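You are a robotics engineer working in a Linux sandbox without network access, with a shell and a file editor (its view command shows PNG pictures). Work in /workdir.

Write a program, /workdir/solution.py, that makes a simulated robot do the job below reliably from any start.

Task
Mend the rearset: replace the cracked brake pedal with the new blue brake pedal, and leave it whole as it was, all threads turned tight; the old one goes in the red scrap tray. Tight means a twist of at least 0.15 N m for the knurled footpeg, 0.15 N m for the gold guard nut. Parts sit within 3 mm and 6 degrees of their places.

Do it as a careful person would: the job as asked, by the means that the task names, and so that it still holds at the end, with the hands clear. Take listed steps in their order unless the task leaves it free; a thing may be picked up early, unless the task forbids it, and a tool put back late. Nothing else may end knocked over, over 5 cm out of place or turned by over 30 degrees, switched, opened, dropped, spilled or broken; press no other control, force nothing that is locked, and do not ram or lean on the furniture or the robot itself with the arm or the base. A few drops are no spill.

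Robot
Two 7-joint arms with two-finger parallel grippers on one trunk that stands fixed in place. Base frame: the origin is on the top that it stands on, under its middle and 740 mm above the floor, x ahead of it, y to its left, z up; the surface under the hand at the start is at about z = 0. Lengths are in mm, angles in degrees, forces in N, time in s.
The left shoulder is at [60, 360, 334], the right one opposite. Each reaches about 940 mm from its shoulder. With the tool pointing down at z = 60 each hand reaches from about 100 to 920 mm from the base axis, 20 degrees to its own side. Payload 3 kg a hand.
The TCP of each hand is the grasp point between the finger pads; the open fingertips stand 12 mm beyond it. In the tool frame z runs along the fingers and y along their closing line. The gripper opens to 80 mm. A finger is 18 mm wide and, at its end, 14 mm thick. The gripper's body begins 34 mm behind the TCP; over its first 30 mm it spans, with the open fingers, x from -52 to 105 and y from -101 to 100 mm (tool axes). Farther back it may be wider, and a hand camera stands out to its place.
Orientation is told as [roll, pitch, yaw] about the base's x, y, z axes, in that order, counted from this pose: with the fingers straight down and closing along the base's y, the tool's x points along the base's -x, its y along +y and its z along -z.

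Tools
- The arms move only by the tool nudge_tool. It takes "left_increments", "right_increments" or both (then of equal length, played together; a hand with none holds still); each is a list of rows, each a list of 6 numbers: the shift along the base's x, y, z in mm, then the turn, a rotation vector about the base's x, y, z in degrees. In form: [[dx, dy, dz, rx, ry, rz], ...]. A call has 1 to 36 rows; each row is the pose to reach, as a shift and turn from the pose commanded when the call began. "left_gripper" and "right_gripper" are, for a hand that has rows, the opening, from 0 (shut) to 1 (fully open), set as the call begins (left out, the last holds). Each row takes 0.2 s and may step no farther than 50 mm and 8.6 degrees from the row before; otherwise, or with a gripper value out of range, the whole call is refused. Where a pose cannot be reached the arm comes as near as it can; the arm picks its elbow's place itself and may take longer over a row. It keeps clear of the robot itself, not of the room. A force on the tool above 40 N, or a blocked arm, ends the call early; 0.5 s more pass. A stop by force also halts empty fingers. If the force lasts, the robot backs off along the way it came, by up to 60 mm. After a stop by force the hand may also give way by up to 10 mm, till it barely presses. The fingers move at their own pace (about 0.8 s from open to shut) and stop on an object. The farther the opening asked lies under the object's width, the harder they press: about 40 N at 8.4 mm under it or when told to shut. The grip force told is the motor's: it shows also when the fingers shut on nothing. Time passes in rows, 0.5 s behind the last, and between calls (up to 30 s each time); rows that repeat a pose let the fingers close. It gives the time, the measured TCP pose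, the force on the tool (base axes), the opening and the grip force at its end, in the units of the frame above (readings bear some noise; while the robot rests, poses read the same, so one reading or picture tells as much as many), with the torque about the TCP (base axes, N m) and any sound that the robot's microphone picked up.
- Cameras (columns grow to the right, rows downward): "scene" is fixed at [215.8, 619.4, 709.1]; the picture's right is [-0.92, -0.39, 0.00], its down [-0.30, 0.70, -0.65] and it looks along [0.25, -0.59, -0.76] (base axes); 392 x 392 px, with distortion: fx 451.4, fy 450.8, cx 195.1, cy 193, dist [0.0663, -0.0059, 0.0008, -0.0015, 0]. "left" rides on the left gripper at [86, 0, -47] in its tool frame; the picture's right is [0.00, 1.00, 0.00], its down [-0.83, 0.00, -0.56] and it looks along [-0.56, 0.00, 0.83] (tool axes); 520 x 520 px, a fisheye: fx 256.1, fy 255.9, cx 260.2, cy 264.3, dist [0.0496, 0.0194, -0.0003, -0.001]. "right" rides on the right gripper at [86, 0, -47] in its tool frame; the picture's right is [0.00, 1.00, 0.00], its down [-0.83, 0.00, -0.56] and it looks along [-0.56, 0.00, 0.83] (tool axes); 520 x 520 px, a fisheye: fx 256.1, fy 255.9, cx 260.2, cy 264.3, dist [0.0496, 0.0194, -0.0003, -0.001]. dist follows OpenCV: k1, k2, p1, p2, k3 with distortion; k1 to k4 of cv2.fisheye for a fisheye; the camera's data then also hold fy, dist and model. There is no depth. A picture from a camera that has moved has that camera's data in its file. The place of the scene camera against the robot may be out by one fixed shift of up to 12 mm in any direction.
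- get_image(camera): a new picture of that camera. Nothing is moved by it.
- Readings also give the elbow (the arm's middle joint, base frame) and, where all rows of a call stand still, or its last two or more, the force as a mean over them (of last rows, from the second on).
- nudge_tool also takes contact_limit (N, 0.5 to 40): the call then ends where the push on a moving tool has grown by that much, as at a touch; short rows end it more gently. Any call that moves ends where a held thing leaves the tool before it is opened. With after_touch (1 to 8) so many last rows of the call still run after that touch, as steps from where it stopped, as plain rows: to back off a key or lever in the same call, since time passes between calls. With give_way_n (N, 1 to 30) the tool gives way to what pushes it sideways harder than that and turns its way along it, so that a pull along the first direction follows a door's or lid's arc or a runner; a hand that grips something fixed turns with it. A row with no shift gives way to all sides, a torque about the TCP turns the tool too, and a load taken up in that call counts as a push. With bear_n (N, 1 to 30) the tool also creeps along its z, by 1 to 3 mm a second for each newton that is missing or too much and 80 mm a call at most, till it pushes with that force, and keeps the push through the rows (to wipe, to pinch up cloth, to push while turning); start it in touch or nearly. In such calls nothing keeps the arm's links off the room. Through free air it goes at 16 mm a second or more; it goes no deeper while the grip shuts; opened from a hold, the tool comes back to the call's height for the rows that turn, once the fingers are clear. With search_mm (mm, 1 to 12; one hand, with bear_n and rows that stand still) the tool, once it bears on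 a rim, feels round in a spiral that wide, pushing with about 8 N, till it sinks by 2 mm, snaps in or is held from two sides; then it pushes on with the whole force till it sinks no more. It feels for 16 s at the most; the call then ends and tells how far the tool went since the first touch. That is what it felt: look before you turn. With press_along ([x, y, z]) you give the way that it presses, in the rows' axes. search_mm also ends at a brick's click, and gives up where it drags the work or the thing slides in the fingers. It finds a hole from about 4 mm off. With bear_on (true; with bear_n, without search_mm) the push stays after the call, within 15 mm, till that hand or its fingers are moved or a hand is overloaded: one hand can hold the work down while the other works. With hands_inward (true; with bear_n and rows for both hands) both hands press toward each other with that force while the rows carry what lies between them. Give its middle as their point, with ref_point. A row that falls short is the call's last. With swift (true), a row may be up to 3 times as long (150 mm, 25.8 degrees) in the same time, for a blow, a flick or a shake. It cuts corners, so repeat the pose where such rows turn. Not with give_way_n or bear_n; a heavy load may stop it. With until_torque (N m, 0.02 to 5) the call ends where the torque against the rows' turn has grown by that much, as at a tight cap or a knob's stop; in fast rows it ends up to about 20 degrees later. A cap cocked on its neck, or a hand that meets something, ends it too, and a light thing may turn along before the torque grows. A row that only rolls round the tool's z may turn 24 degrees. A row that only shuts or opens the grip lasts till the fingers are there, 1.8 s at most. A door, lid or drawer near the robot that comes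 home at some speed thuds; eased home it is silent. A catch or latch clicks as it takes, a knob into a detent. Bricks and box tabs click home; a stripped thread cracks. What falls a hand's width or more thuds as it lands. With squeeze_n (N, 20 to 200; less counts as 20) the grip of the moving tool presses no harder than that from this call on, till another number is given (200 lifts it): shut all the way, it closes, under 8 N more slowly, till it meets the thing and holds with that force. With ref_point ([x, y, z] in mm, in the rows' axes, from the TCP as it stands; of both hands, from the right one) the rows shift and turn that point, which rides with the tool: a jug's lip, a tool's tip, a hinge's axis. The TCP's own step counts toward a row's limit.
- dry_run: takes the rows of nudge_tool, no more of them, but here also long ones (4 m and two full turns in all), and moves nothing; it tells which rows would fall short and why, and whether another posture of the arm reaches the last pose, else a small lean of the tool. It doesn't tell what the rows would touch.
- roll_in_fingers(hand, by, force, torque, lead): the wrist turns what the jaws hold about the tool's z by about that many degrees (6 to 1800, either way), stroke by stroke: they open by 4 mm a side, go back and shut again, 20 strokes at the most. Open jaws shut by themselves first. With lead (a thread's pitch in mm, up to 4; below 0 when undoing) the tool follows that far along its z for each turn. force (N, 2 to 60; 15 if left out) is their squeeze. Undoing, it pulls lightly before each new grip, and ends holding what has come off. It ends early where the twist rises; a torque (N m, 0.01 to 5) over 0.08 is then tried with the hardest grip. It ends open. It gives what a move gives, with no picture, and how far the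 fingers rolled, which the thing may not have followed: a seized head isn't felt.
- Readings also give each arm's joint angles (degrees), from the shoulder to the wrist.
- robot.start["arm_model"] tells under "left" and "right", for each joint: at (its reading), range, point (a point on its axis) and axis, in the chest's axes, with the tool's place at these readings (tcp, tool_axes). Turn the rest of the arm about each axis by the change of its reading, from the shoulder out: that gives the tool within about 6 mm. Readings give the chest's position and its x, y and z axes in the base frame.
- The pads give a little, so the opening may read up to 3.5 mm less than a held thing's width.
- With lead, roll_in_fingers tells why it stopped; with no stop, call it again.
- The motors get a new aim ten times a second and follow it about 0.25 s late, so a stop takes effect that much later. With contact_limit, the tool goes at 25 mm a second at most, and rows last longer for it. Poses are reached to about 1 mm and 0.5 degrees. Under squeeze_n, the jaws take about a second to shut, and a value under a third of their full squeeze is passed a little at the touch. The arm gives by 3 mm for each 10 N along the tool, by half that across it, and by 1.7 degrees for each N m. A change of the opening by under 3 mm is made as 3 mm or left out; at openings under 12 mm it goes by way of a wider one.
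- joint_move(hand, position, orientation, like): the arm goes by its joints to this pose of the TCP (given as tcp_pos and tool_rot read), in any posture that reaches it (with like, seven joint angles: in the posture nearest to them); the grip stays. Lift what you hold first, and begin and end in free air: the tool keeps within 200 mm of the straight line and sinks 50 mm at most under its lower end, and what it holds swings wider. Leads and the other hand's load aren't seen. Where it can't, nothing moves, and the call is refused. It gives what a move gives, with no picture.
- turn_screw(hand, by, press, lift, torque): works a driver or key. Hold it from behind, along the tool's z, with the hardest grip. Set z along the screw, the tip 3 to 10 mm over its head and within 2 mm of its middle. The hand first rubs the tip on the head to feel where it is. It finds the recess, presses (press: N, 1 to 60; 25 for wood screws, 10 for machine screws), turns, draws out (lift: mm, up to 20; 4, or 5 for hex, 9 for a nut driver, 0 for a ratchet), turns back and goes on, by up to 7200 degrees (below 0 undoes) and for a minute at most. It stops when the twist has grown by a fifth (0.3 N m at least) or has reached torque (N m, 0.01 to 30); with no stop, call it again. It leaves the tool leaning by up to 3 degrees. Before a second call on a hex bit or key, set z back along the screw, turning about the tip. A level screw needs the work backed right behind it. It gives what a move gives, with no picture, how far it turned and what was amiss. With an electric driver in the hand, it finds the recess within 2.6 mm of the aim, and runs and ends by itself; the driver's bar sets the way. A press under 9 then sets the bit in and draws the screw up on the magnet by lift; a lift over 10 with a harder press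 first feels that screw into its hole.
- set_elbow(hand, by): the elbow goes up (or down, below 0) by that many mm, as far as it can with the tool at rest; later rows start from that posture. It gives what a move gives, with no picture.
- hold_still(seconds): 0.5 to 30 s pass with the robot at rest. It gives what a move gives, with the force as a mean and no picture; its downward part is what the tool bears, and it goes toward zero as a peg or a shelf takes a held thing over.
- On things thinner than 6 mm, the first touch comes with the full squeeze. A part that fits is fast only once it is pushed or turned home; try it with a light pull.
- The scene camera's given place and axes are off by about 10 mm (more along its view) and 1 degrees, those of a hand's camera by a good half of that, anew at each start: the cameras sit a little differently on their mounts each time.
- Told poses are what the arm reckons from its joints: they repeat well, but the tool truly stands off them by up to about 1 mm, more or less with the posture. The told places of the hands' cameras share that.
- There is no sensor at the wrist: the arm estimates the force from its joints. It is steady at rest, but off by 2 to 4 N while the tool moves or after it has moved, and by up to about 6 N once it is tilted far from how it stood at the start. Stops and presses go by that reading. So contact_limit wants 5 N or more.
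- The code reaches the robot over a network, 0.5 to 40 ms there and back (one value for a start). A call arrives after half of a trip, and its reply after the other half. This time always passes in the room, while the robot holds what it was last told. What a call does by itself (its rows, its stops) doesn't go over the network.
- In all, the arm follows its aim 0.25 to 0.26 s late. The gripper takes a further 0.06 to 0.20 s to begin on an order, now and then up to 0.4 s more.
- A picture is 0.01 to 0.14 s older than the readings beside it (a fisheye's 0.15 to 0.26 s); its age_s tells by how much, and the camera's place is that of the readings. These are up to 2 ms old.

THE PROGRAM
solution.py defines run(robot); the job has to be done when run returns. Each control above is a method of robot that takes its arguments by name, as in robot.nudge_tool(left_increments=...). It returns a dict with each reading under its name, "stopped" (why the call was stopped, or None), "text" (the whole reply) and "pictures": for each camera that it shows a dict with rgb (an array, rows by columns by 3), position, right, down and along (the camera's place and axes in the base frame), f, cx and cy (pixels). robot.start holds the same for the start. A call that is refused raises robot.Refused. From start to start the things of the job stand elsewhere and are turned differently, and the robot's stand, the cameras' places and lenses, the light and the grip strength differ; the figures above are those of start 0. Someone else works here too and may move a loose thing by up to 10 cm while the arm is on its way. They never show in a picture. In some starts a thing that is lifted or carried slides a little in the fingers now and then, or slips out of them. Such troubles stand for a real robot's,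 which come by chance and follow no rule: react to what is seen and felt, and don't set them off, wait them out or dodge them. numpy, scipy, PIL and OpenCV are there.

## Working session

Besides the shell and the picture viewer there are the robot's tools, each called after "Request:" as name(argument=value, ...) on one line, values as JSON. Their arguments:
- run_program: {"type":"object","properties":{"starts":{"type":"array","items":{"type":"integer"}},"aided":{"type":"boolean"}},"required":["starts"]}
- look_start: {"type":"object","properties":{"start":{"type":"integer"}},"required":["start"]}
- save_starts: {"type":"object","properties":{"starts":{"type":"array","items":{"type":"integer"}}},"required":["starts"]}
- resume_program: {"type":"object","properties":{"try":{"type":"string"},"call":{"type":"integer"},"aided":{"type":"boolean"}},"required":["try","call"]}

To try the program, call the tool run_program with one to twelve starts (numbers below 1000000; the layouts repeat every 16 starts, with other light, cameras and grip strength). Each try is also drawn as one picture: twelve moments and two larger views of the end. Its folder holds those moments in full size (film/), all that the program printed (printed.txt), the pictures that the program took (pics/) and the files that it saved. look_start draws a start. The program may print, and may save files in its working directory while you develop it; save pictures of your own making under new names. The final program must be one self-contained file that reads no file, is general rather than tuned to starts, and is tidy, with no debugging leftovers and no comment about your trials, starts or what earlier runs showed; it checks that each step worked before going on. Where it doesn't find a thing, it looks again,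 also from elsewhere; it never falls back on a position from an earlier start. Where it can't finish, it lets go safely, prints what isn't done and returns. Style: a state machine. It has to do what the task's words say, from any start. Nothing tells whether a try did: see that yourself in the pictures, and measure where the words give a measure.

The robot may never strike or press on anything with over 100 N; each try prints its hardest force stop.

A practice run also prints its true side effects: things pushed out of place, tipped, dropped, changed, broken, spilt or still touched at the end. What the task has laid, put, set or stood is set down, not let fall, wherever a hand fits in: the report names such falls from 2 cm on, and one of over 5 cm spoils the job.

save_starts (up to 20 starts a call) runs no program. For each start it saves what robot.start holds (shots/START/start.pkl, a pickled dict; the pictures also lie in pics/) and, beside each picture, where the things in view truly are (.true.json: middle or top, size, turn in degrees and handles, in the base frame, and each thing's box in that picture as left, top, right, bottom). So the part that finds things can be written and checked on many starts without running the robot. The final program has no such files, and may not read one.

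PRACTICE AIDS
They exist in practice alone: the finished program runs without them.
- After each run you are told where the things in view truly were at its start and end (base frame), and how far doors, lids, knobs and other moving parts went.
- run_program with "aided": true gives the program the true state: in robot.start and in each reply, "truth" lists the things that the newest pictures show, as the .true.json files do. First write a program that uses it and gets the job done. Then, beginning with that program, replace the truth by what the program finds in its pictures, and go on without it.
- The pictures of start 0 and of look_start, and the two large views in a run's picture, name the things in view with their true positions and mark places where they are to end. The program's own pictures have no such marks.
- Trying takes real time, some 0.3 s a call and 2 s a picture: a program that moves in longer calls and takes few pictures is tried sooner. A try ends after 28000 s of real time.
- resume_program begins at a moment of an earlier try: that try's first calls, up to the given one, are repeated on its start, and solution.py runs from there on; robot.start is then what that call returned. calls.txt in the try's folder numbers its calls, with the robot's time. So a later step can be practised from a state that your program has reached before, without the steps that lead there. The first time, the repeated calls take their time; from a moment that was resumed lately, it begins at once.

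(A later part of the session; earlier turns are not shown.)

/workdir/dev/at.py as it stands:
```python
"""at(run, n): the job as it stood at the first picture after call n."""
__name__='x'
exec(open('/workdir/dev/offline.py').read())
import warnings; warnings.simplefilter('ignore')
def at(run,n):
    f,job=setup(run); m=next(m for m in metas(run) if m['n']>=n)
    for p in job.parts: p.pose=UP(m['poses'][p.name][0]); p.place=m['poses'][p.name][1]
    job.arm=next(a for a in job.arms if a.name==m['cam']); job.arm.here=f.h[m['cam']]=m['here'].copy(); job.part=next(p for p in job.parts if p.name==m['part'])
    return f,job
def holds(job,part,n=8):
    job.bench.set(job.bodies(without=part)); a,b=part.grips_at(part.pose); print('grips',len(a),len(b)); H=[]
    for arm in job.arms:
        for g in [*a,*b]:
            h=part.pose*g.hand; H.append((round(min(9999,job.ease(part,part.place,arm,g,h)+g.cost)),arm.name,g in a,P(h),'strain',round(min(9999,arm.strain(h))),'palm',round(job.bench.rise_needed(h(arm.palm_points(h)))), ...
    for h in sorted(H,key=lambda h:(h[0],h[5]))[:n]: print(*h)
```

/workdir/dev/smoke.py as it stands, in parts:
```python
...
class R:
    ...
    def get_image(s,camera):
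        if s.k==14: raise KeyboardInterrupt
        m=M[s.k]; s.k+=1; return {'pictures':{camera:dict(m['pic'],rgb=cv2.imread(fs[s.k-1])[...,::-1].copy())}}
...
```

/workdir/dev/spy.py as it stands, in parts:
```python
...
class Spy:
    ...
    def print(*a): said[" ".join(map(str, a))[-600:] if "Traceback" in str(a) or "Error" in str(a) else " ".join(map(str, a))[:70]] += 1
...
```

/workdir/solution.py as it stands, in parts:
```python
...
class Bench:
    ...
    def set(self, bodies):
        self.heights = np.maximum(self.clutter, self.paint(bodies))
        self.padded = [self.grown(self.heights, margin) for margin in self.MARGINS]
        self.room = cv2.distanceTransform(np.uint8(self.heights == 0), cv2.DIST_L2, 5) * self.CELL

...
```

```bash
cd /workdir && awk '$2>540 && $2<790' runs/037_start91/calls.txt | awk '{printf "%s:%s:%s ", $1,$2,substr($4,1,3)}'; echo; ls runs/037_start91/pics | tr '\n' ' '; cat dev/spy.py; cat dev/h_resume.py; cat dev/mkresume.py
```

```text
265:540.4:nud 266:541.7:nud 267:543.1:nud 268:544.2:nud 269:545.2:nud 270:546.2:hol 271:546.2:get 272:548.0:nud 273:552.6:nud 274:553.6:hol 275:553.6:get 276:554.7:nud 277:557.0:nud 278:558.4:nud 279:560.8:nud 280:562.9:nud 281:564.5:nud 282:567.5:nud 283:568.5:nud 284:571.8:nud 285:572.9:nud 286:574.9:nud 287:577.2:nud 288:578.1:nud 289:579.5:nud 290:581.2:nud 291:582.3:hol 292:582.3:get 293:583.6:nud 294:586.4:nud 295:591.3:nud 296:595.2:nud 297:596.0:set 298:598.6:nud 299:600.9:nud 300:601.9:hol 301:602.0:get 302:603.0:nud 303:604.2:nud 304:605.3:nud 305:607.7:nud 306:609.6:nud 307:610.7:nud 308:611.9:nud 309:613.0:nud 310:614.8:nud 311:615.7:nud 312:617.2:nud 313:619.9:nud 314:623.2:nud 315:624.8:nud 316:628.4:nud 317:630.1:nud 318:633.9:nud 319:635.4:nud 320:638.9:nud 321:640.5:nud 322:644.3:nud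 323:645.8:nud 324:649.5:nud 325:651.2:nud 326:655.0:nud 327:655.7:nud 328:656.7:nud 329:658.6:nud 330:659.8:nud 331:661.7:nud 332:664.4:nud 333:665.3:nud 334:666.6:nud 335:667.6:nud 336:668.7:nud 337:669.8:hol 338:669.8:get 339:670.9:nud 340:671.9:hol 341:672.0:get 342:673.3:nud 343:674.4:nud 344:676.5:nud 345:678.7:nud 346:680.3:nud 347:681.4:nud 348:682.6:nud 349:684.5:nud 350:685.5:nud 351:687.0:nud 352:689.8:nud 353:693.1:nud 354:694.6:nud 355:698.2:nud 356:699.9:nud 357:703.7:nud 358:705.2:nud 359:708.8:nud 360:710.4:nud 361:714.2:nud 362:715.7:nud 363:719.3:nud 364:721.0:nud 365:724.8:nud 366:725.5:nud 367:726.5:nud 368:728.5:nud 369:729.6:nud 370:731.5:nud 371:734.0:nud 372:734.9:nud 373:736.2:nud 374:737.2:nud 375:738.3:nud 376:739.4:hol 377:739.4:get 378:740.5:nud 379:741.5:hol 380:741.6:get 381:742.9:nud 382:744.0:nud 383:746.3:nud 384:748.5:nud 385:749.6:nud 386:750.7:nud 387:752.1:nud 388:754.0:nud 389:755.0:nud 390:756.5:nud 391:761.9:nud 392:762.9:nud 393:764.2:nud 394:765.6:nud 395:766.7:nud 396:767.7:hol 397:767.8:get 398:769.8:nud 399:771.7:nud 400:776.6:nud 401:780.5:nud 402:781.7:set 403:784.1:nud 404:786.4:nud 405:787.4:hol 406:787.5:get 407:788.5:nud 408:789.6:nud 
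000_left.json 000_left.png 000_right.json 000_right.png 000_scene.json 000_scene.png 012_right.json 012_right.png 018_right.json 018_right.png 024_right.json 024_right.png 029_right.json 029_right.png 033_right.json 033_right.png 037_right.json 037_right.png 040_right.json 040_right.png 053_left.json 053_left.png 059_left.json 059_left.png 066_left.json 066_left.png 071_left.json 071_left.png 075_left.json 075_left.png 078_left.json 078_left.png 082_left.json 082_left.png 143_left.json 143_left.png 222_right.json 222_right.png 293_right.json 293_right.png 315_right.json 315_right.png 319_right.json 319_right.png 337_right.json 337_right.png 347_left.json 347_left.png 386_left.json 386_left.png 389_left.json 389_left.png 427_left.json 427_left.png 430_left.json 430_left.png 447_left.json 447_left.png 457_right.json 457_right.png 482_left.json 482_left.png 536_right.json 536_right.png 591_left.json 591_left.png 630_left.json 630_left.png 

# ---- development wrapper
import pickle as _pk, time as _tm, traceback as _tb
np.set_printoptions(suppress=True, linewidth=220)
def _P(p): return None if p is None else np.r_[p.p, p.angles].round(2).tolist()
class Spy:
    def __init__(s, robot):
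        s.robot, s.start, s.Refused = robot, robot.start, robot.Refused
        s.f = open("log.txt", "w", buffering=1); s.n = 0; s.job = None; s.state = ""; s.t = 0; s.meta = []; s.truth = None; s.dry = False
    def log(s, *a): s.f.write(" ".join(map(str, a)) + "\n")
    def true(s):
        j = s.job
        if not (s.truth and j.part): return
        key = {"footpeg": "footpeg", "heel guard": "heel", "cracked pedal": "cracked", "blue pedal": "blue"}.get(j.part.name, "nut")
        for t in s.truth:
            if key in t["name"] and "centre" in t:
                s.log("      T", key, t["centre"], t["yaw"], "tilt", t["tilt"], t["foot_top_z"], "inhand", j.arm.pose.inverse()(t["centre"]).round(1), round(wrap(t["yaw"] - j.arm.here[5]), 1))
    def __getattr__(s, name):
        def call(**kw):
            try: r = getattr(s.robot, name)(**kw)
            except s.Refused as e:
                s.log("REFUSED", name, e); raise
            s.n += 1; s.t = r.get("time_s", s.t); s.truth = r.get("truth") or s.truth
            if name == "get_image":
                j = s.job; arm = next(a for a in j.arms if a.name == kw["camera"]) if kw["camera"] != "scene" else j.arm
                s.truth = r.get("truth")
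                s.meta.append(dict(n=s.n, cam=kw["camera"], state=s.state, part=j.part and j.part.name, here=arm.here, open=arm.opening, mount=_P(arm.mount), jig=_P(arm.jig), grip=_P(j.grip and j.grip.hand), truth=s.truth,
                                   poses={p.name: (_P(p.pose), p.place) for p in j.parts}, pic={k: v for k, v in r["pictures"][kw["camera"]].items() if k != "rgb"}))
                _pk.dump(s.meta, open("meta.pkl", "wb"))
                s.log("  %d PIC %s" % (s.n, kw["camera"]))
                return r
            if name == "dry_run":
                if "fall short" in r["text"] or not s.dry: s.log("  %d dry" % s.n, r["text"][:260])
                s.dry = True; return r
            h = kw.get("hand") or next((k.split("_")[0] for k in kw if k.endswith("_increments")), None)
            if h:
                rows = kw.get(h + "_increments"); opt = {k.replace(h + "_", ""): (round(v, 2) if isinstance(v, float) else v) for k, v in kw.items() if not k.endswith("_increments") and k != "hand"}
                skip = ("stopped", "text", "time_s", "truth", "pictures", "chest", "left_", "right_", "arm_model")
                ex = {k[:40]: str(v)[:90] for k, v in r.items() if not k.startswith(skip) and "joints allow" not in k and not k.startswith(("head pan", "stops so"))}
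                s.log("  %d %.0f %s %s" % (s.n, s.t, h[0].upper(), name[:4]), "%dx%s" % (len(rows), np.round(rows[-1], 1).tolist()) if rows else "", opt or "", "->", r[h + "_tcp_pos"], r[h + "_tool_rot"],
                      "F", r[h + "_force"], "op", r[h + "_opening"], "j", np.round(r[h + "_joint angles"]).astype(int).tolist(), (r["stopped"] or "")[:150], ex or "")
            return r
        return call
def run(robot):
    global print
    import builtins, warnings, collections; warnings.simplefilter("ignore")
    spy = Spy(robot); job = spy.job = Job(spy); t0 = _tm.time(); said = collections.Counter()
    def print(*a): said[" ".join(map(str, a))[-600:] if "Traceback" in str(a) or "Error" in str(a) else " ".join(map(str, a))[:70]] += 1
    def wrapped(name, method):
        def state():
            if spy.t > LIMIT: print("dev stop"); raise StopIteration
            spy.state = name; c0 = _tm.process_time()
            spy.log(name.upper(), job.part.name if job.part else "", "t=%.0f" % spy.t)
            try: nxt = method()
            except Trouble as e:
                spy.log("TROUBLE", e); spy.true(); raise
            if name == "survey":
                for a in job.arms: spy.log("   cal", a.name, _P(a.mount), _P(a.jig))
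            if name in ("plan", "sight", "grasp", "carry", "search", "verify", "unscrew") and job.part:
                spy.log("   =", job.arm.name, job.part.name, job.part.place, "pose", _P(job.part.pose), "grip", _P(job.grip and job.grip.hand), "aside" if job.aside else "", "goal", _P(job.goal), job.bound_for, "cpu %.1f" % (_tm.process_time() - c0))
            if name != 'plan': spy.true()
            DEV(job, spy, name, nxt)
            return nxt
        return state
    for st in State:
        if st is not State.DONE: setattr(job, st.name.lower(), wrapped(st.name.lower(), getattr(job, st.name.lower())))
    try: SETUP(job, spy); job.run()
    except StopIteration: pass
    except Exception:
        spy.log(_tb.format_exc()); print(_tb.format_exc()[-600:])
    builtins.print(" | ".join(k + (" x%d" % n if n > 1 else "") for k, n in said.items() if k != "carry: -").replace("the ", "")[:900])
LIMIT = 2300
def DEV(job, spy, name, nxt): pass
def SETUP(job, spy): pass

def SETUP(job, spy):
    import base64, zlib
    global LIMIT
    d = _pk.loads(zlib.decompress(base64.b64decode(b'eJzt3XtwVNUdB/DfCpESBOrkAW2Z0JZ/ominyuCjFbNq7Q5lLDCibcXUoqY0hQghQcTIBKGUUkIzDK8yDEUmRQYsUgc1RQbDYxhgkLHKIFpkKIP4KKXEOkgBkf7unt3s3r337t7d3HvO79z7+33raLObu/ecT87jbnY3s3suO10E8Zq1tLKlx2MTJi+tXlqJ/4vtqDg9r+JvY/8dixa9WPr0idiLseiNvx8xte1IcU3iHlVnrzz46rLlU2Mdv/u4elfjqKGxjie+Oef5a+raauI3Lyj67tc7X27G+31ZN//zuhtiVa3Vt/zsnfZOcfPkP9YNr287EOtobax4tU/kX8b9Lv2z7/Wjamp+a5xELFo3+uHKc7taYztuHSpOBRLVdQY7//vLLx7s+z/81s0lJ4ZNWGm6R6wj+dWu+81Ovzn5f7q+KVbVmbgZz0Ccw47+xiOfnheLfsXog9Km2I6vvWHUwbReOL79zvtmxKrG/eGdijv//J9Yx5Pf+sXn66K/Eecwruf3l91291eN+x257d3L02JVM6+59/DuL0pFLzx53ZjZ11SUxzpmFkX/WvXqh8b9Xrux6oPxqV64RzR+x/BO7PwR9dZe2HXXxluORX+E3/qXqmG7636a2QuJr3bdL69eqGnp2ThtwkxxLlO/t2Xw1Q9sikUn9730j3vfecPmXFYeeuSefePwXDYU/7hk7d2Z5xL/ajR1P9PNXaeQOpezV4z60jiXlqKpE6Y1NiR/QKNNz4w1fkRjOx58Ji5iPZnOzMPZP5rlfk4nk9YxLUWNEx6dXJP4MYk+fXssPkqij36g4Fx6Tp7S0Jg8lfo/iR/U6Len72p9uPLzWPS+2eZT2VU7snLUrHexczf+/dY7Jy3JNEp8tet+s9Nvnp39VHr8unZi8kwmJ0/gBycSvTMKpJ3Jr+5Ijp8R4ix23HIV/vvc7li0SsFZTL86MX3UrhV9kf4Y8Yf5+Bujn9/e871Y1ak+j/y8+bXXM84i+dWu++U6CzFyrsTP4gZjHPd6bPL0xsaaaUvvjpZcBQMj+aVfpCf+k+93lYOR5L9FBkEl3Ax3wA9hDDwEj8MT8BTMgRZYDs/BRngZXod98Da8Dx9CJ1yEQh41DOkfKSqoZ6we5ezhQa6N9PLMo8JBRHiwiJuURHp3o1/MHk4jhD3cpyzSp5v9kmliHSXifnbzlurW08uASN9u/5xmimS6iHvZrSeqW08hA3BMlOC60R8dkuneEe09Ui7iXnbrvOq+UJeUQl+coXrjKl6EO12R7s/j7OE+ZRkKPSKRyBW4DJdw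Tb3o+bpqJyJusdsJq+4b+SlBCbPCBTgP5+Az+BTXUz/2OU4ednsv1b0jNwNwZPRBiysmhbNwBk7DJ/CRb/tO9rBLGc5SvXFcXEaJdIVTcBJOwHE45vN1QKZHeag9xDwViVzCUXEWHVIKR+E9OAKHpV+X2e2FVfeSnKTmqQs4Q53BMXGiS+EQvAVvwkEF18l2Vyeqe0pGDI3UPHUaR8ZxtDgUVzgA+2Ev7FH0vIXTSh/sCI3kPHUSZ6gjOCYOoMJu2AkdsF3Z80hh9CjBmUpoJOepwzgy9qPFdtgK7fCK8uf1wuXRF9eNywkNMU8dxBlqJ2xDic2wCV5Q7iESFo9euIqfx5lKaIh5qgNHxha0WA9thH4zFA6PSOQCruKf4EwlNIx5qh1ewnGxDtbwb+qk5xLucE/jKn4UZyqhYcxTG3BkrIYV7CE9xspxCvdUh3Hd2JPQWA9rYRUs499kK4hYOY7gnmovrhvtCY2VsAQWsYeCJFeO/bin2orrxoaExkJ+pYeSnOpaObbhnuoFXDdWxTXmsYeSnMTR8WZi5diEe6rVuG4sQg1+JZSanMC14yCOjq3xlWMN7qlaYT40s4eiHMed1QFcO9pxdLThyrEYFsCzMJM9FOUYrh77cWf1Cq4da3F0LIK50MSv3FSWo7i32ourxxbcWa3BtWMhjo4Z7KEsYjXfhjvd9biWL8HZqhmms4eypFbzdbjTXYxr+SxoYA9lMa/mrbjTbYJ69lAW62o+E6Z47sGGbvM29vXr2Ocbse+Xo8EctPD+nTHJV6ezS67I8RBHMR6NZ73skeORfF8Hr0q5Iscj+b4Ofp9grthdDXrfY8lXIzi/Z9D6rptw6thdDfrpYX23h/Vda+J77M5BdW/5H7urQZke/H4cc+yuBp087N/t5+bd4/l4pF7fbn0U1b3lf+yuBu37tjz5mQ8FuIj7XnSlke6ReXzVveV/7HZXuTzsXLLLiHvsYw9fPZxkrD0pvvJUAR7mY7lp0UWt1ay73ToHj3wqsy/Ff41xpWHnYb4le/TehVl3u5M88Mg2bnJH7AMK9WjR2sO626310KMwHbH62N3iZs+t97uorLvdib552PtYncRaYefh5mpI71fBW3e7NdI8nISc4+ZKVW8P6+7K6RpCdtl5uHk2Mhwe2Xa78kTYg5aHm2dnyrV+VlgXj8zrfmcXd7swqrFeDdq3UkUJCTfPkKXfUq71b7qsV4M6eqT3unUs6fS7yHbL1SAVj/ICPTL7WC+dTfH34KRfDQbNIxUdPu23Da8FnzNdDdqdq8rV3DsPc2jarESL5abdVVg8aOq04shoiYemhxyN9Kid1ebhPDUnEfZwH78euwlXjae6wh7u48851Mdfv5AKe7iPH+cyMb6jMoc98k22M8vvSNUwHtuZHvYoPN3/jNr7YSx+dyrsoTYjIYZtTca5zWo8wqYxMFIFI7C9ItlaXcweUjIchmGLb87Z6n7SRcLpMRSuwzbnbnWZdJFwegyBwS5aXQGDpIuE02OQi1YbPVMaD3v4HTetNu5TnAh70PCQX+zBHupD2yN8ItQ9wvZXbul7pBKGsaKTRxh03HmoqFwewZRx0x415d6DslK+r7bP3iaV1V0PGjrCw/3jq+515/LWQ5VQ8lMp3D4a5fJbRIZLkDyCIJLvY9AvuSZeOwXPQ5QcFe/HTr5H0bPYg2rR9sj/KMEsKiLsYVfqVNjDXclyYY/8ym+R/AXDXn6OlELWHNX9QaNSvWz9inOyexR2/aiwE4iXX2tK9udbVLeabslUYA83JU+BPbKXbAX2sCtVBuyRXhQU2MMoOgrsQUsh3B7FRC3C6kF1bITTg9qKwR7sQanYg1ZR1mAP9lBd7EGraHuk/04sHEXfw/ybyqAXfQ9xdmEx0ckj+CK0rz6sHkEXYQ9axR60irYGe7CH2mIPWsUetIq6h/nzE9lDtUfm54uyh1oP6+fvBrmoX33YfT51kIu+h/j89mHsQcRjJJ7VHWnjI9jrB3WNgZEx7MEeyoo9aBV9j9HsQcpjFNwFt8NN7EHEYyRUwXAYyh5EPGJ4/TEMr9HZg4aHWD3C8Xwi/atB9mAPdaWjR5CLvsbAiNjtsgcVD7HbZQ8qHmK3yx5UPMTqkfps5iAXe9Aq9qBV7EGpdLj6yPQIcunhIa4+2IOKh3H1MSQ0HtQ1BkaMq4/B7EHGw1g9wvF+TvagVexBq/TzCHaxB61iD1rFHpRKj6tB9mAPNaWLR/r1eZBLDw3z81dBLvagVbp48HxFyyNM6zl7UClddlfswR4qij1olfCgr8Ee7KGi2INWsQetYg9apY/HTexByuN6GJJ4/qpYdaf5WPp4DIFBifERXA99rgaNzxctYw9CHmVQmjjT4JZOHqUh8qCvMTBSzB7sIbnYg1ax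B61iD1rFHrRKP49gl24eQS99rgbZg5qH6r6SUexBq9iDVrEHrWIPWsUetCr5lxXZg0axB61iD1rlh0c5mOPV+qS6r2SUtx7iWJlHZw/35bWH9eje7d6UdJDkYg9q5Z2H9VW17FFIsQfF6v6OiD38qMzdqnsj+yOxh/flZGTubfvvYg9ZlTTJfjt7UCmvnztW3R7diz1oFXvQKvagVN6/00d1i/Qu9qBV7EGrvH+lhOoW6V3sQavYg1axB61iD0rlx+cMqG6TzsUetIo9aJUfr9NW3Sadiz1oFXvQKvagVexBqfz5lDPVrdK32INWsQet8uddoqpbpW+xB61iD1rFHpTKn9WcPQot9qBV7EGr/PpMFNXt0rXYg1YFxSMYf4XHr9VDpof5PXl6l/4ezu+W1FFId4/cGnrp+KUhxyN/DeouOnt0R4OqDHvQkmEPSirlGnv4paHSJkgelQFQCYpHegvkjBt/jPzTUOdhbYM+MsHwyK8FlEdOEDwKPX//XfLXCbNHKlRcvGqPSg9vz17WmLH38dcj37FKwUOWSuqR5HoUPnbdafj/1zf89TCL+Nse56N7oSLLwx8V+1lEtUd3d4Zq/zaN1x5+t8iNR+Ei6j26I8MeMv8WCnvQ8sit4+ThZ3vYw9mFPdR7OPcSe9CJ0YpixR4taR7FiYTVw+gnOR6Dch7fOIPSeMLsYfxlchntGQKDcx6/AgZBGfQr0CMYGrI8hsJ1ePRcxy9MI1gecsb7cBiGx745x/ELmauC6+Fne6pgBB5bxPkRChsd7JF/e0ZCDI+cjNMjFKYRNI9yCR73w1g8biru/ooVe/jVnmoYj0cVecDhETKf12EP/9ozEWrwmI/DBPgJjM7rEcLlkbSoAH//bnc9TMFj1sIjODpG5fmXEXOPmKB5iP/y83GaYCbUw0SohvthpCevxUlJpH6m9BeR5TEXPabgnDUe1/WYx6/GSXfQXSTlUeGrxxzsmSewhx7CnpLXW/qNmGB7mNuph044PLKF0rnI8vB+/fArqs9Njsc8aPJgfyU/8sdy0qPSV4/5MAsaCrr+oBL6K08+WQDNMB0mFXB9rkP0a8dCeBZmQB2uINWOz1/p0I7c0aNVi2AuriANOEIewzV9XIA9RPKZ3czfKWf9WAwLcIQYz5nU4pw1PvAe5mSXUXFGK6AV5uMaMgN3vbU4RqpD5WFO5pWp+VajJ4x/++u0GpbBIpiHu6wZOEYmxZ99D6uHu2z01aMNVsESWIgizThrNeDKPok9suY5Xz02wFpYiSKLcNZ6Flf2Gbj7bWCPLFnuq8dmWI8iq3DWasWVfS6aNOPc1cQejmnx1eMV2AwboA1WwwpYjKNkIarMx9lrLnsoyXZoh5fgBVgHa3DeWoHjZAm6tKIMe6jIHuiArbAFNuG81YYz1xocKasSMuwhPwdhL+yEbWDMW5twnGxAl3VdMuwhO4fhTdgPu2E7jpJ2VNmCs1e6DHvIzTE4Am/BAdiDJjtx7tqOY8Uswx4ycwqOw3twCEfJQVTZj7OXVYY95OUMfAQn4CiaHIHD6PKWjQx7yMs5OAufwCk4iSrH4ZitzD72kJbLcB4+RZMzcBpdPrKVeTse9pCRosgVuAQXUOUcfOYg837chj1kpG+kF5r0iETQ5bKDzIcJG/bwP2WRayP9UaVPpLejTGeXDXvIyQB0KXGUuZhmwx5yYyfT02TDHmqSkulnGjXsoT7mUcMedCJkVJ8Fh8PhcDgcDofD4XA4HA6Hw+FwOBwOh8PhcDgcDofD4XA4HA6Ho2eW9Un8QYKlLT0mTKtbOgqmf+f/quROHA==')));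 spy.t = spy.start.get("time_s", 0); LIMIT = spy.t + 200
    for a, (m, j) in zip(job.arms, d["cal"]): a.mount, a.jig = Pose(m[0], np.array(m[1])), Pose(j[0], np.array(j[1]))
    for p, (m, place) in zip(job.parts, d["parts"]): p.pose, p.place = Pose(m[0], np.array(m[1])), place
    job.jig, job.tray, job.arm = job.arms[1].jig, Pose(d["tray"][0], np.array(d["tray"][1])), job.arms[d["arm"]]
    job.bench = Bench([], job.bodies()); job.bench.clutter = np.frombuffer(d["clutter"], np.uint16).reshape(job.bench.clutter.shape).astype(float)
    job.errands = job.errands[1:]; job.survey = lambda: State.PLAN
    job.nuts[0].pose = Pose.at(380, 2); job.arms[1].resting = True
    job.footpeg.pose = Pose.at(421, 129)
"""mkresume.py run call: writes dev/h_resume.py that restores the job as of that call."""
import sys,base64,zlib,re
run,n=sys.argv[1],int(sys.argv[2])
exec(open('/workdir/dev/at.py').read())
f,job=at(sys.argv[1],int(sys.argv[2])); M=lambda p:(p.p.tolist(),p.R.tolist())
d=dict(cal=[(M(a.mount),M(a.jig)) for a in job.arms],tray=M(job.tray),parts=[(M(p.pose),p.place) for p in job.parts],clutter=job.bench.clutter.astype(np.uint16).tobytes(),arm=job.arms.index(job.arm))
k=job.parts.index(job.part); k=k if job.new.place!='jig' or k==5 else 9-k
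open('/workdir/dev/h_resume.py','w').write('''
def SETUP(job, spy):
    import base64, zlib
    global LIMIT
    d = _pk.loads(zlib.decompress(base64.b64decode(%r))); spy.t = spy.start.get("time_s", 0); LIMIT = spy.t + %s
    for a, (m, j) in zip(job.arms, d["cal"]): a.mount, a.jig = Pose(m[0], np.array(m[1])), Pose(j[0], np.array(j[1]))
    for p, (m, place) in zip(job.parts, d["parts"]): p.pose, p.place = Pose(m[0], np.array(m[1])), place
    job.jig, job.tray, job.arm = job.arms[1].jig, Pose(d["tray"][0], np.array(d["tray"][1])), job.arms[d["arm"]]
    job.bench = Bench([], job.bodies()); job.bench.clutter = np.frombuffer(d["clutter"], np.uint16).reshape(job.bench.clutter.shape).astype(float)
    job.errands = job.errands[%d:]; job.survey = lambda: State.PLAN
'''%(base64.b64encode(zlib.compress(pickle.dumps(d))),sys.argv[3],k))
```

```bash
cd /workdir && cat src/b_things.py
```

```text
# ---------------------------------------------------------------------------- the things
# The jig's frame: origin on the table under the pedal's pivot, x along the fitted pedal.

STUDS = ((-74.0, 46.0), (-24.0, 52.0))
PLATE = slab(-110.2, 110.2, -58.1, 102.1, 2.1, 5.9, "navy", step=4)
PLATE_BOLTS = [disc(x, y, 4.4, 10.9, 11.1, "steel") for x in (-99.3, 99.3) for y in (-47.15, 91.15)]
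BRACKET_BOLTS = [disc(6.1, 66.1, 5.6, 34.4, 34.6, "steel"), disc(50.25, 75.1, 5.6, 34.4, 34.6, "steel")]
FITTED_NUTS = [disc(x, y, 11, 63.5, 72.9, "gold", step=2) for x, y in STUDS]
JIG_BODY = [PLATE, *PLATE_BOLTS, slab(-92, 66, -20, 90, 0, 36), slab(-82, -16, -8, 100, 0, 55),
            disc(0, 0, 8, 0, 61), *(disc(x, y, 4, 0, 70) for x, y in STUDS)]
WALL = [slab(-900, 900, 570, 600, 0, 900, step=30)]
TRAY = [slab(-75, 75, -115, 115, 7, 30, "red", radius=14, step=4)]
TRAY_FLOOR = 4.0
TRAY_BODY = [slab(-75, 75, -115, 115, 0, TRAY_FLOOR), slab(-75, -65, -115, 115, 0, 30), slab(65, 75, -115, 115, 0, 30),
             slab(-75, 75, -115, -105, 0, 30), slab(-75, 75, 105, 115, 0, 30)]
ROBOT_BODY = [disc(0, 0, 62, 0, 900, step=8), *(disc(60, y, 78, 0, 420, step=8) for y in (-360, 360)),
              *(Prism([(60, y, 80), (88, y + 85, 20), (-80, y + 85, 20), (-80, y - 85, 20), (88, y - 85, 20)], 0, 100)
                for y in (-360, 360))]

PALM = np.vstack([block_points(-32, 32, -104, 104, 34), block_points(-105, 0, -28, 28, 32),
                  block_points(0, 52, -50, 50, 50)])
WRIST = np.vstack([disc(0, 0, 65, 0, 0, step=15).level(150), disc(88, 0, 80, 0, 0, step=15).level(170)])
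JAW_ROOM, TURNING_ROOM = 18.0, 12.0
LEANS = (0, 15, -20, 42, 30, 50)


def finger_points(opening):
    """Points under the fingers, in the hand frame."""
    return np.vstack([block_points(-9, 9, side * opening / 2, side * (opening / 2 + out), z, step=4)
                      for side in (1, -1) for out, z in ((14, -12), (45, 10))])


class Grip:
    """The hand's pose in a part's frame, what the shut jaws read, and the stance that the part is set down in."""

    def __init__(self, hand, width, stance=Pose.at(), cost=0):
        self.hand, self.width, self.stance, self.cost = hand, width, stance, cost
        self.fingers = finger_points(width + JAW_ROOM)


def all_round(x, y, z, width):
    return [Grip(Pose.at(x, y, z, yaw=yaw), width) for yaw in range(0, 360, 15)]


class Part:
    """A loose part. Its frame has the origin on its underside, below the place to grip.

    shape: what the cameras look for; rests: shape and stances for each way that it can lie, upright first.
    body: what the hand keeps clear of; gap: the room that it wants round it on the table.
    grips: those that serve on the jig; pinches: where else it can be held, to shift it or to stand it up.
    tipping: the tilt from which it falls back on its foot.
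    cell: the grain at which it is looked for.
    seat: its place in the jig's frame; entry: the height of its underside where it meets its stud.
    hover: by how much the hand stays above the grip on the seated part, to turn clear of its neighbours.
    probes: the offsets (x, y, yaw) at which it is offered to its studs.
    place: "jig", "table", "tray", "hand", "lost", or "astray" where it is found but has to be put straight.
    """
    pitch, thread, hover = 0.0, 0.0, 0.0
    gap, cell, tipping = 60.0, 2.5, 12.0
    probes = [(0, 0, 0), (0, 0, 0)]

    def __init__(self, name, seat):
        self.name, self.seat = name, seat
        self.pose, self.place, self.known_grips = None, "jig", {}
        self.corners = corners_of(self.body)
        self.height, self.middle = self.corners[:, 2].max(), (self.corners.min(0) + self.corners.max(0)) / 2

    def handles(self):
        """The places where the part, as it lies, can be held."""
        return self.pose(np.unique([pinch.hand.p * [1, 1, 0] for pinch in self.pinches], axis=0))

    def crowds(self, other):
        apart = self.pose(self.corners)[:, None, :2] - other.pose(other.corners)[:, :2]
        return np.linalg.norm(apart, axis=2).min() < 0.6 * self.gap

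    def lowest(self, pose):
        return pose(self.corners)[:, 2].min()

    def resting(self, pose):
        """The stance that has the attitude of pose."""
        return Pose([0, 0, pose.p[2] - self.lowest(pose)], pose.R)

    def settled(self, planned, met):
        """The hand's pose once the jaws have shut; their grooves centre what is round."""
        return Pose([*planned.p[:2], met.p[2]], met.R)

    def grips_at(self, pose):
        """The grips that get the part on from pose, and those that only shift it."""
        attitude = tuple(pose.R[2].round(2))
        if attitude not in self.known_grips:
            self.known_grips[attitude] = self.pinch_grips(pose)
        raising, shifting = self.known_grips[attitude]
        return (self.grips, raising) if pose.tilt < 30 else (raising, shifting)

    def pinch_grips(self, pose):
        """All ways to pinch the part at pose: those by which it can be stood up, and the others."""
        raising, shifting = [], []
        for pinch, lean, back in itertools.product(self.pinches, LEANS, (0, 7)):
            x, y, z = (pose * pinch.hand).R[:, 1]
            roll, yaw = math.degrees(math.atan2(z, math.hypot(x, y))), math.degrees(math.atan2(-x, y))
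            if abs(roll) > 32:
                continue
            hand = Pose.at(*pose(pinch.hand.p), roll=roll, yaw=yaw) * Pose.at(pitch=lean)
            hand = pose.inverse() * hand.shifted(z=max(back, self.lowest(pose) + 1.5 - hand(pinch.fingers)[:, 2].min()))
            ahead, _, up = hand.inverse()(self.corners).T
            off_the_pads = np.abs(hand.inverse()(pinch.hand.p)).max() > 8.5
            if off_the_pads or up[np.abs(ahead + 25) < 85].max() > 32:
                continue
            stance, cost = self.best_stance(hand, finger_points(pinch.width)), pinch.cost + 8 * abs(roll) + 25 * back
            if self.gains(pose, stance):
                raising.append(Grip(hand, pinch.width, stance, cost + 8 * (abs(lean) if pose.tilt < 30 else 0) + 2 * stance.tilt))
            else:
                shifting.append(Grip(hand, pinch.width, self.resting(pose), cost + 8 * abs(lean)))
        return raising, shifting

    def gains(self, pose, stance):
        """Whether the part, taken at pose and let go in stance, is the better for it."""
        return stance.tilt < min(self.tipping, pose.tilt + 1)

    def best_stance(self, held, fingers):
        """The most upright stance in which a leaning hand, at held in the part's frame, can set the part down."""
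        upright = math.degrees(math.atan2(-held.R[2, 0], held.R[2, 2]))
        for lean in np.linspace(np.clip(upright, -50, 60), 0, 30):
            hand = Pose.at(pitch=lean)
            pose = hand * held.inverse()
            floor = min(self.lowest(pose), hand(fingers)[:, 2].min())
            if hand(PALM)[:, 2].min() > floor + 6:
                break
        return Pose([0, 0, pose.p[2] - floor], pose.R)


class Footpeg(Part):
    shape = [disc(0, 0, 12.5, 72.8, 78.6, "black")]
    rests = [(shape, [Pose.at()]),
             ([disc(0, 0, 12.3, 0, 71.5, "grey", step=2)] + shape, headings(Pose.at(z=12.3, pitch=90)))]
    body, gap, cell = [disc(0, 0, 12.5, 0, 80)], 160.0, 2.0
    grips, tipping = all_round(0, 0, 56, 23.0), 2.5
    pinches = [pinch for z in (66, 52, 36, 20) for pinch in all_round(0, 0, z, 23.0)]
    entry, pitch, thread, torque = 61.0, 1.5, 7.0, 0.3


class Nut(Part):
    shape = [disc(0, 0, 11, 4.5, 13.9, "gold"), disc(0, 0, 8.25, 0.3, 4.5, "gold")]
    rests = [(shape, [Pose.at()]), (shape, headings(Pose.at(z=7, pitch=58), 10)),
             (shape, headings(Pose.at(z=10.8, pitch=90), 10)), (shape, [Pose.at(z=14, pitch=180)])]
    body, cell = [disc(0, 0, 11, 4.5, 14.5), disc(0, 0, 8.25, 0, 4.5)], 1.5
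    grips, tipping = all_round(0, 0, 13.5, 20.5), 28.0
    pinches = (all_round(0, 0, 8, 20.5) + all_round(0, 0, 12, 20.5)
               + [Grip(Pose.at(z=7, roll=roll), 13.5, cost=100) for roll in (90, -90)])
    entry, pitch, thread, torque, hover = 70.0, 1.0, 6.2, 0.25, 3.0

    def gains(self, pose, stance):
        """One that is upside down is first laid on its side."""
        return super().gains(pose, stance) or (pose.tilt > 150 and stance.tilt < 112)


class Guard(Part):
    outline = [(-11.7, 46.4, 16.8), (-11.9, -1.5, 11.7), (12.2, -3.5, 11.7), (40.8, 51.0, 13.1)]
    shape = [Prism(outline, 0, 4.5, "grey", shiny=True),
             disc(-10, 43, 3.4, 4.4, 4.5, step=0.5), disc(40, 49, 3.4, 4.4, 4.5, step=0.5)]
    rests = [(shape, headings()), (shape, headings(Pose.at(z=19.8, roll=-166)))]
    body, tipping = [Prism(outline, 0, 5), slab(-16, 16, -6, 6, 5, 19)], 45.0
    grips = [Grip(Pose.at(z=19, yaw=yaw), 11.3) for yaw in (0, 180)]
    pinches = grips + [Grip(Pose.at(z=19, yaw=yaw), 11.3, cost=200) for yaw in (-28, 28, 152, 208)]
    entry, probes = 70.0, [(0, 0, 0), (0.8, 0, 0), (-0.8, 0, 0), (0, 0.8, 0), (0, -0.8, 0)]

    def settled(self, planned, met):
        """The pads square up its flat fin."""
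        square = 180 * round(planned.yaw / 180)
        return Pose.at(met.p[0], 0, met.p[2], *met.angles[:2], square) if abs(planned.yaw - square) < 45 else met


def pedal_shape(colour):
    knee, toe = (60.3, -15.9, 7.4), (123.0, -7.7, 8.7)
    return [Prism([(-46, 6, 8.9), (0, 0, 13.1)], 0, 12, colour, shiny=True),
            Prism([(0, 0, 15.0), knee], 0, 12, colour, shiny=True),
            Prism([knee, toe], 0, 12, colour, shiny=True),
            disc(0, 0, 14.8, 0, 14.3, colour, shiny=True),
            disc(*toe[:2], 6.8, 12, 45.4, colour, shiny=True),
            disc(-46, 6, 3.4, 11.9, 12, step=0.5)]


class Pedal(Part):
    body, gap = pedal_shape(None)[:5], 100.0
    grips = [Grip(Pose.at(z=14, yaw=yaw), 29.3) for yaw in (-8, 172)]
    pinches = grips + all_round(123.0, -7.7, 36, 14.7)
    entry, probes = 48.0, [(0, 0, 0), (0, 0, 1.2), (0, 0, -1.2), (0, 0, 0)]

    def __init__(self, name, colour):
        super().__init__(name, Pose.at(z=31))
        self.shape = pedal_shape(colour)
        sides = [Pose.at(), Pose.at(roll=90, pitch=-7.9), Pose.at(roll=-90, pitch=6.5)]
        self.rests = [(self.shape, headings(self.resting(side))) for side in sides]
```

```bash
cd /workdir && cat src/d_arm.py
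```

```text
# ---------------------------------------------------------------------------- moving

class Arm:
    """One arm with its gripper and camera.

    here and all aims are (x, y, z, roll, pitch, yaw), with a yaw that runs on past half a
    turn as the wrist does. Twist is the yaw counted from the middle of the wrist's range.
    """
    NEAR, FAR, KEEP_OFF, HIGH = 328.0, 770.0, 215.0, 430.0
    DRAWN_IN, UPRIGHT = 450.0, 580.0  # the radii, high up, for swinging round and for an upright upper arm
    TWIST, STROKE = 145.0, 220.0
    PULL = 6.0  # by how much the hand draws at a part to see whether it is off its thread

    def __init__(self, robot, name):
        self.robot, self.name, self.side = robot, name, 1 if name == "left" else -1
        self.shoulder, self.other_shoulder = np.array([[60.0, 360.0 * self.side], [60.0, -360.0 * self.side]])
        self.mount, self.jig, self.resting, self.pace = Pose.at(), None, False, 40.0
        self.here = self.opening = self.joints = None
        self.read(robot.start)

    def read(self, reply):
        position, angles = reply[f"{self.name}_tcp_pos"], reply[f"{self.name}_tool_rot"]
        self.joints, self.opening = reply[f"{self.name}_joint angles"], reply[f"{self.name}_opening"]
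        rough = self.polar(position)[1] + self.side * self.joints[6]
        self.here = np.r_[position, angles[:2], rough + wrap(angles[2] - rough)]
        return reply

    @property
    def pose(self):
        return Pose.at(*self.here)

    def polar(self, point):
        x, y = point[0] - self.shoulder[0], point[1] - self.shoulder[1]
        return math.hypot(x, y), math.degrees(math.atan2(y, x))

    def apart(self, point):
        return np.linalg.norm(point[:2] - self.other_shoulder)

    def mid_yaw(self, point):
        return self.polar(point)[1] - 45 * self.side

    def twist(self, pose):
        return wrap(pose.yaw - self.mid_yaw(pose.p))

    def twisted(self, point, twist):
        """The pose of an upright hand at point."""
        return Pose.at(*point, yaw=self.mid_yaw(point) + twist)

    def aim(self, pose):
        return np.r_[pose.p, pose.angles[:2], self.mid_yaw(pose.p) + self.twist(pose)]

    def strain(self, pose):
        """How hard pose is to reach: 0 with ease, infinite where it can't be."""
        wrist = pose([0, 0, 200])
        radius, twist = self.polar(wrist)[0], abs(self.twist(pose))
        apart = min(self.apart(wrist), self.apart(pose.p) + 85)
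        if not self.NEAR <= radius <= self.FAR or twist > self.TWIST or apart < self.KEEP_OFF:
            return math.inf
        pointing_back = max(0, radius - self.polar(pose.p)[0])
        return 4 * max(0, 360 - radius, radius - 720, 270 - apart) + max(0, twist - 100) + pointing_back

    def palm_points(self, pose):
        """Points under the hand. Where it leans, the wrist, which juts out towards the shoulder, comes low as well."""
        if pose.tilt < 20:
            return PALM
        x, y, _ = pose.inverse()([*self.shoulder, 0])
        return np.vstack([PALM, Pose.at(yaw=math.degrees(math.atan2(y, x)))(WRIST)])

    def ceiling(self, point):
        """How high the hand gets above point before the arm is stretched or meets the other shoulder."""
        stretched = 89 + math.sqrt(max(0, 805 ** 2 - self.polar(point)[0] ** 2))
        return min(self.HIGH, max(250, stretched), 180 + 4 * max(0, self.apart(point) - 270))

    def capped(self, aim):
        return np.r_[aim[:2], min(aim[2], self.ceiling(aim)), aim[3:]]

    def within_reach(self, pose):
        """The nearest pose that an upright hand can take."""
        place = pose.p[:2]
        for centre, near, far in ((self.other_shoulder, self.KEEP_OFF + 10, 2000), (self.shoulder, self.NEAR + 5, self.FAR)):
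            radius = np.linalg.norm(place - centre)
            place = centre + (place - centre) * np.clip(radius, near, far) / radius
        return self.twisted([*place, pose.p[2]], np.clip(self.twist(pose), -self.TWIST, self.TWIST))

    def route(self, start, end, step=40.0, turn=7.5):
        """Aims from start to end, on an arc round the shoulder."""
        a, b = np.r_[self.polar(start), start[2:]], np.r_[self.polar(end), end[2:]]
        length = math.hypot(b[0] - a[0], math.radians(b[1] - a[1]) * max(a[0], b[0]), b[2] - a[2])
        count = max(1, math.ceil(length / step), math.ceil(np.abs(b[3:] - a[3:]).sum() / turn))
        aims = np.linspace(a, b, count + 1)[1:]
        bearing = np.radians(aims[:, 1])
        aims[:, :2] = self.shoulder + aims[:, :1] * np.c_[np.cos(bearing), np.sin(bearing)]
        return aims

    def through(self, stations, step):
        return np.vstack([self.route(a, b, step) for a, b in zip([self.here, *stations], stations)])

    def rows(self, aims):
        """Rows count from the measured pose, so each call also takes out the error left by the last."""
        origin, poses = self.pose, [Pose.at(*aim) for aim in aims]
        return {f"{self.name}_increments": [
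            np.r_[pose.p - origin.p, Rotation.from_matrix(pose.R @ origin.R.T).as_rotvec(degrees=True)].tolist()
            for pose in poses]}

    def play(self, aims, **options):
        self.resting = False
        return self.read(self.robot.nudge_tool(**self.rows(aims), **options))["stopped"] or ""

    def play_freely(self, aims):
        """An arm that has once run into something goes slowly from then on."""
        stop = self.play([*aims, aims[-1]])
        if stop:
            self.pace = 10.0 if "force" in stop else self.pace
            raise Trouble(f"the {self.name} arm {stop.split(';')[0]}")
        if np.linalg.norm(self.here - aims[-1]) > 15:
            raise OutOfReach(f"the {self.name} arm can't reach its aim")

    def go(self, aim, step=math.inf):
        """A level or upright move through free air, kept under the arm's ceiling."""
        step = min(step, self.pace)
        for _ in range(3):
            level = self.route(self.at_height(aim[2]), aim, step)
            aims = self.through([self.capped(each) for each in level], step + 2)
            for row in range(0, len(aims), 22):
                self.play_freely(aims[row:row + 22])
            if np.linalg.norm(self.here - aims[-1]) < 2.5:
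                return
        raise OutOfReach(f"the {self.name} arm falls short of its aim")

    def at_height(self, z):
        return np.r_[self.here[:2], z, self.here[3:]]

    def feel(self, aim, step, limit=6.0):
        """A slow move that ends at a touch. Tells whether there was one."""
        stop = self.play(self.route(self.here, aim, max(step, abs(aim[2] - self.here[2]) / 33)), contact_limit=limit)
        if "left the tool" in stop:
            raise Trouble(f"what the {self.name} hand held has slipped out")
        return bool(stop)

    def lower(self, pose, near, beyond, limit=6.0):
        """Feels its way down: briskly to near above pose, then slowly to beyond under it."""
        return (self.feel(self.aim(pose.shifted(z=near)), 4.0, limit=9.0)
                or self.feel(self.aim(pose.shifted(z=-beyond)), 1.1, limit))

    def feel_for_hole(self):
        """Circles with a light push. Tells whether what is held now sits over a stud."""
        return "held from two sides" in self.play([self.here] * 5, bear_n=14, search_mm=4)

    def jaws(self, opening):
        if abs(opening - self.opening) > 1.5:
            self.play([self.here], squeeze_n=200, **{f"{self.name}_gripper": min(1.0, opening / 80)})

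    def stroke_start(self, point, way):
        """Where a stroke begins that does a thread up (way 1) or undoes it (-1)."""
        return self.twisted(point, way * self.STROKE / 2)

    def wind_back(self, pose):
        aim = self.aim(pose)
        self.play_freely(self.route(self.here, np.r_[self.here[:5], aim[5]], turn=16))
        self.go(aim)

    def undo(self):
        """Undoes what is held by one stroke, then draws at it. Tells whether it came up."""
        start, end = self.here, self.here + [0, 0, 0, 0, 0, self.STROKE]
        drawn = [end + [0, 0, share * self.PULL, 0, 0, 0] for share in (0, 0.5, 1, 1)]
        self.play_freely([*self.route(start, end, turn=12), *drawn])
        return self.here[2] > start[2] + 0.6 * self.PULL

    def roll(self, angle, pitch, **options):
        """Rolls what is between the jaws through one stroke. Returns why it stopped, and the turns made."""
        reply = self.read(self.robot.roll_in_fingers(hand=self.name, by=angle, force=35,
                                                     lead=math.copysign(pitch, angle), **options))
        return reply["stopped"] or "", abs(reply.get("fingers rolled", 0)) / 360

    def pause(self, seconds=0.5):
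        self.read(self.robot.hold_still(seconds=seconds))

    def look(self):
        self.pause()
        return View(self.robot.get_image(camera=self.name)["pictures"][self.name], self.mount)

    def aloft(self, radius, bearing):
        """The aim high up at this radius and bearing from the shoulder."""
        return self.aim(Pose.at(*self.shoulder, self.HIGH, yaw=bearing) * Pose.at(radius))

    def raise_elbow(self):
        self.read(self.robot.set_elbow(hand=self.name, by=300))

    def tangled(self):
        """Whether the shoulder has wound up or the wrist has flipped."""
        swing, _, roll, _, _, bend, _ = self.joints
        return abs(swing) > 155 or abs(roll) > 95 or bend < 0

    def untangle(self):
        """Brings back the usual posture. Over mid-table and with the upper arm upright, that swings the hand least."""
        if not self.tangled():
            return
        aim = self.aloft(self.UPRIGHT, -45 * self.side)
        with contextlib.suppress(OutOfReach):
            self.go(self.at_height(self.HIGH))
            self.go(aim)
        self.raise_elbow()
        stop = self.read(self.robot.joint_move(hand=self.name, position=aim[:3].tolist(), orientation=aim[3:].tolist(),
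                                               like=[45, 0, 0, 100, 0, 80, 0]))["stopped"]
        if stop:
            raise Trouble(f"the {self.name} arm {stop.split(';')[0]}")

    def rest(self):
        """Up, drawn in, and round to the arm's own side."""
        if not self.resting:
            self.untangle()
            self.go(self.at_height(self.HIGH))
            self.go(self.aloft(self.DRAWN_IN, self.polar(self.here)[1]))
            self.untangle()
            self.go(self.aloft(self.DRAWN_IN, 35 * self.side))
            self.resting = True

    def get_ready(self):
        if self.resting:
            self.go(self.aloft(self.DRAWN_IN, -45 * self.side))
            self.raise_elbow()
        self.untangle()
```

```bash
cd /workdir && cat > dev/peek.py <<'EOF'
def run(robot):
    s = robot.start
    for k in ("time_s", "stopped", "left_tcp_pos", "left_tool_rot", "left_force", "left_torque", "left_opening", "left_joint angles", "right_tcp_pos", "right_tool_rot", "right_opening"):
        print(k, s.get(k))
    seen = set()
    for cam in ("left", "right", "scene"):
        r = robot.get_image(camera=cam)
        for t in r.get("truth", []):
            if "centre" in t and t["name"] not in seen and any(w in t["name"] for w in ("pedal", "guard", "peg")):
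                seen.add(t["name"]); print(t["name"], t["centre"], t["yaw"], t["tilt"], t["foot_top_z"])
EOF
cp dev/peek.py solution.py
```

```text
(no output)
```

Request:
resume_program(try="037_start91", call=314, aided=true)

```text
start 91: the program ran to its end; ended at 623 s after 3 calls; force stops 0; side effects: rs pedal is still touched; picture: runs/038_start91/film.png
truly, at the start (base frame, mm): blue brake pedal middle [358.0, -211.0, 23.0], turned -67.0 degrees; heel guard middle [252.0, 19.0, 64.0], turned -91.0 degrees; knurled footpeg middle [223.0, -31.0, 87.0], turned -91.0 degrees; gold guard nut middle [271.0, 42.0, 66.0], turned -91.0 degrees; gold guard nut middle [276.0, -9.0, 66.0], turned -91.0 degrees; cracked brake pedal middle [218.0, -70.0, 53.0], turned -91.0 degrees; red scrap tray top [289.0, 207.0, 4.0], turned -91.0 degrees; awning degreaser can middle [629.0, 440.0, 107.0], turned -91.0 degrees; rearset leaflet middle [558.0, 3.0, 133.0], turned -89.0 degrees; steel drip pan middle [454.0, 444.0, 10.0], turned -91.0 degrees; red scrap tray middle [289.0, 207.0, 15.0], turned -91.0 degrees; awning silicone spray can middle [607.0, -520.0, 107.0], turned -91.0 degrees
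truly, at the end (base frame, mm): blue brake pedal middle [218.0, -71.0, 92.0], turned -91.0 degrees; heel guard middle [495.0, -353.0, 10.0], turned -120.0 degrees; knurled footpeg middle [419.0, 89.0, 40.0], turned 13.0 degrees; gold guard nut middle [401.0, -90.0, 8.0], turned 113.0 degrees; gold guard nut middle [421.0, -150.0, 8.0], turned 112.0 degrees; cracked brake pedal middle [290.0, 207.0, 27.0], turned 179.0 degrees; red scrap tray top [289.0, 207.0, 4.0], turned -91.0 degrees; red scrap tray middle [289.0, 207.0, 15.0], turned -91.0 degrees; rearset leaflet middle [558.0, 3.0, 133.0], turned -89.0 degrees; awning silicone spray can middle [607.0, -520.0, 107.0], turned -91.0 degrees; awning copper paste tin middle [487.0, -522.0, 34.0], turned -91.0 degrees; steel drip pan middle [432.0, -516.0, 10.0], turned -91.0 degrees
time_s 623.2
stopped None
left_tcp_pos [223.3, -32.2, 85.0]
left_tool_rot [0.1, -0.4, -99.6]
left_force [0.9, 0.4, -1.7]
left_torque [-0.22, 0.12, 0.01]
left_opening 29.2
left_joint angles [51.1, 10.6, 14.6, 151.5, -8.1, 18.0, -26.5]
right_tcp_pos [428.3, -618.0, 429.9]
right_tool_rot [0.2, 0.1, -34.9]
right_opening 47.2
blue brake pedal [218.0, -71.0, 92.0] -91.0 2 [66.0, 118.0]
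heel guard [495.0, -353.0, 10.0] -120.0 0 [0.0, 19.0]
knurled footpeg [419.0, 89.0, 40.0] 13.0 0 [0.0, 80.0]
gold guard nut [401.0, -90.0, 8.0] 113.0 0 [0.0, 15.0]
cracked brake pedal [290.0, 207.0, 27.0] 179.0 0 [4.0, 50.0]
```

Request:
resume_program(try="037_start91", call=315, aided=true)

```text
start 91: the program ran to its end; ended at 625 s after 3 calls; force stops 0; side effects: rs pedal is still touched; picture: runs/039_start91/film.png
truly, at the start (base frame, mm): blue brake pedal middle [358.0, -211.0, 23.0], turned -67.0 degrees; heel guard middle [252.0, 19.0, 64.0], turned -91.0 degrees; knurled footpeg middle [223.0, -31.0, 87.0], turned -91.0 degrees; gold guard nut middle [271.0, 42.0, 66.0], turned -91.0 degrees; gold guard nut middle [276.0, -9.0, 66.0], turned -91.0 degrees; cracked brake pedal middle [218.0, -70.0, 53.0], turned -91.0 degrees; red scrap tray top [289.0, 207.0, 4.0], turned -91.0 degrees; awning degreaser can middle [629.0, 440.0, 107.0], turned -91.0 degrees; rearset leaflet middle [558.0, 3.0, 133.0], turned -89.0 degrees; steel drip pan middle [454.0, 444.0, 10.0], turned -91.0 degrees; red scrap tray middle [289.0, 207.0, 15.0], turned -91.0 degrees; awning silicone spray can middle [607.0, -520.0, 107.0], turned -91.0 degrees
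truly, at the end (base frame, mm): blue brake pedal middle [219.0, -70.0, 74.0], turned -89.0 degrees; heel guard middle [495.0, -353.0, 10.0], turned -120.0 degrees; knurled footpeg middle [419.0, 89.0, 40.0], turned 13.0 degrees; gold guard nut middle [401.0, -90.0, 8.0], turned 113.0 degrees; gold guard nut middle [421.0, -150.0, 8.0], turned 112.0 degrees; cracked brake pedal middle [290.0, 207.0, 27.0], turned 179.0 degrees; red scrap tray middle [289.0, 207.0, 15.0], turned -91.0 degrees; rearset leaflet middle [558.0, 3.0, 133.0], turned -89.0 degrees; awning silicone spray can middle [607.0, -520.0, 107.0], turned -91.0 degrees; awning copper paste tin middle [487.0, -522.0, 34.0], turned -91.0 degrees; steel drip pan middle [432.0, -516.0, 10.0], turned -91.0 degrees
time_s 624.8
stopped None
left_tcp_pos [222.9, -31.0, 66.5]
left_tool_rot [0.0, -0.2, -98.2]
left_force [0.9, 0.2, 0.6]
left_torque [-0.21, 0.13, 0.27]
left_opening 29.2
left_joint angles [52.6, 14.0, 12.5, 150.9, -11.0, 15.5, -22.9]
right_tcp_pos [428.2, -618.0, 429.9]
right_tool_rot [0.2, 0.1, -34.9]
right_opening 47.2
blue brake pedal [219.0, -70.0, 74.0] -89.0 2 [47.0, 100.0]
heel guard [495.0, -353.0, 10.0] -120.0 0 [0.0, 19.0]
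knurled footpeg [419.0, 89.0, 40.0] 13.0 0 [0.0, 80.0]
gold guard nut [401.0, -90.0, 8.0] 113.0 0 [0.0, 15.0]
cracked brake pedal [290.0, 207.0, 27.0] 179.0 0 [4.0, 50.0]
```

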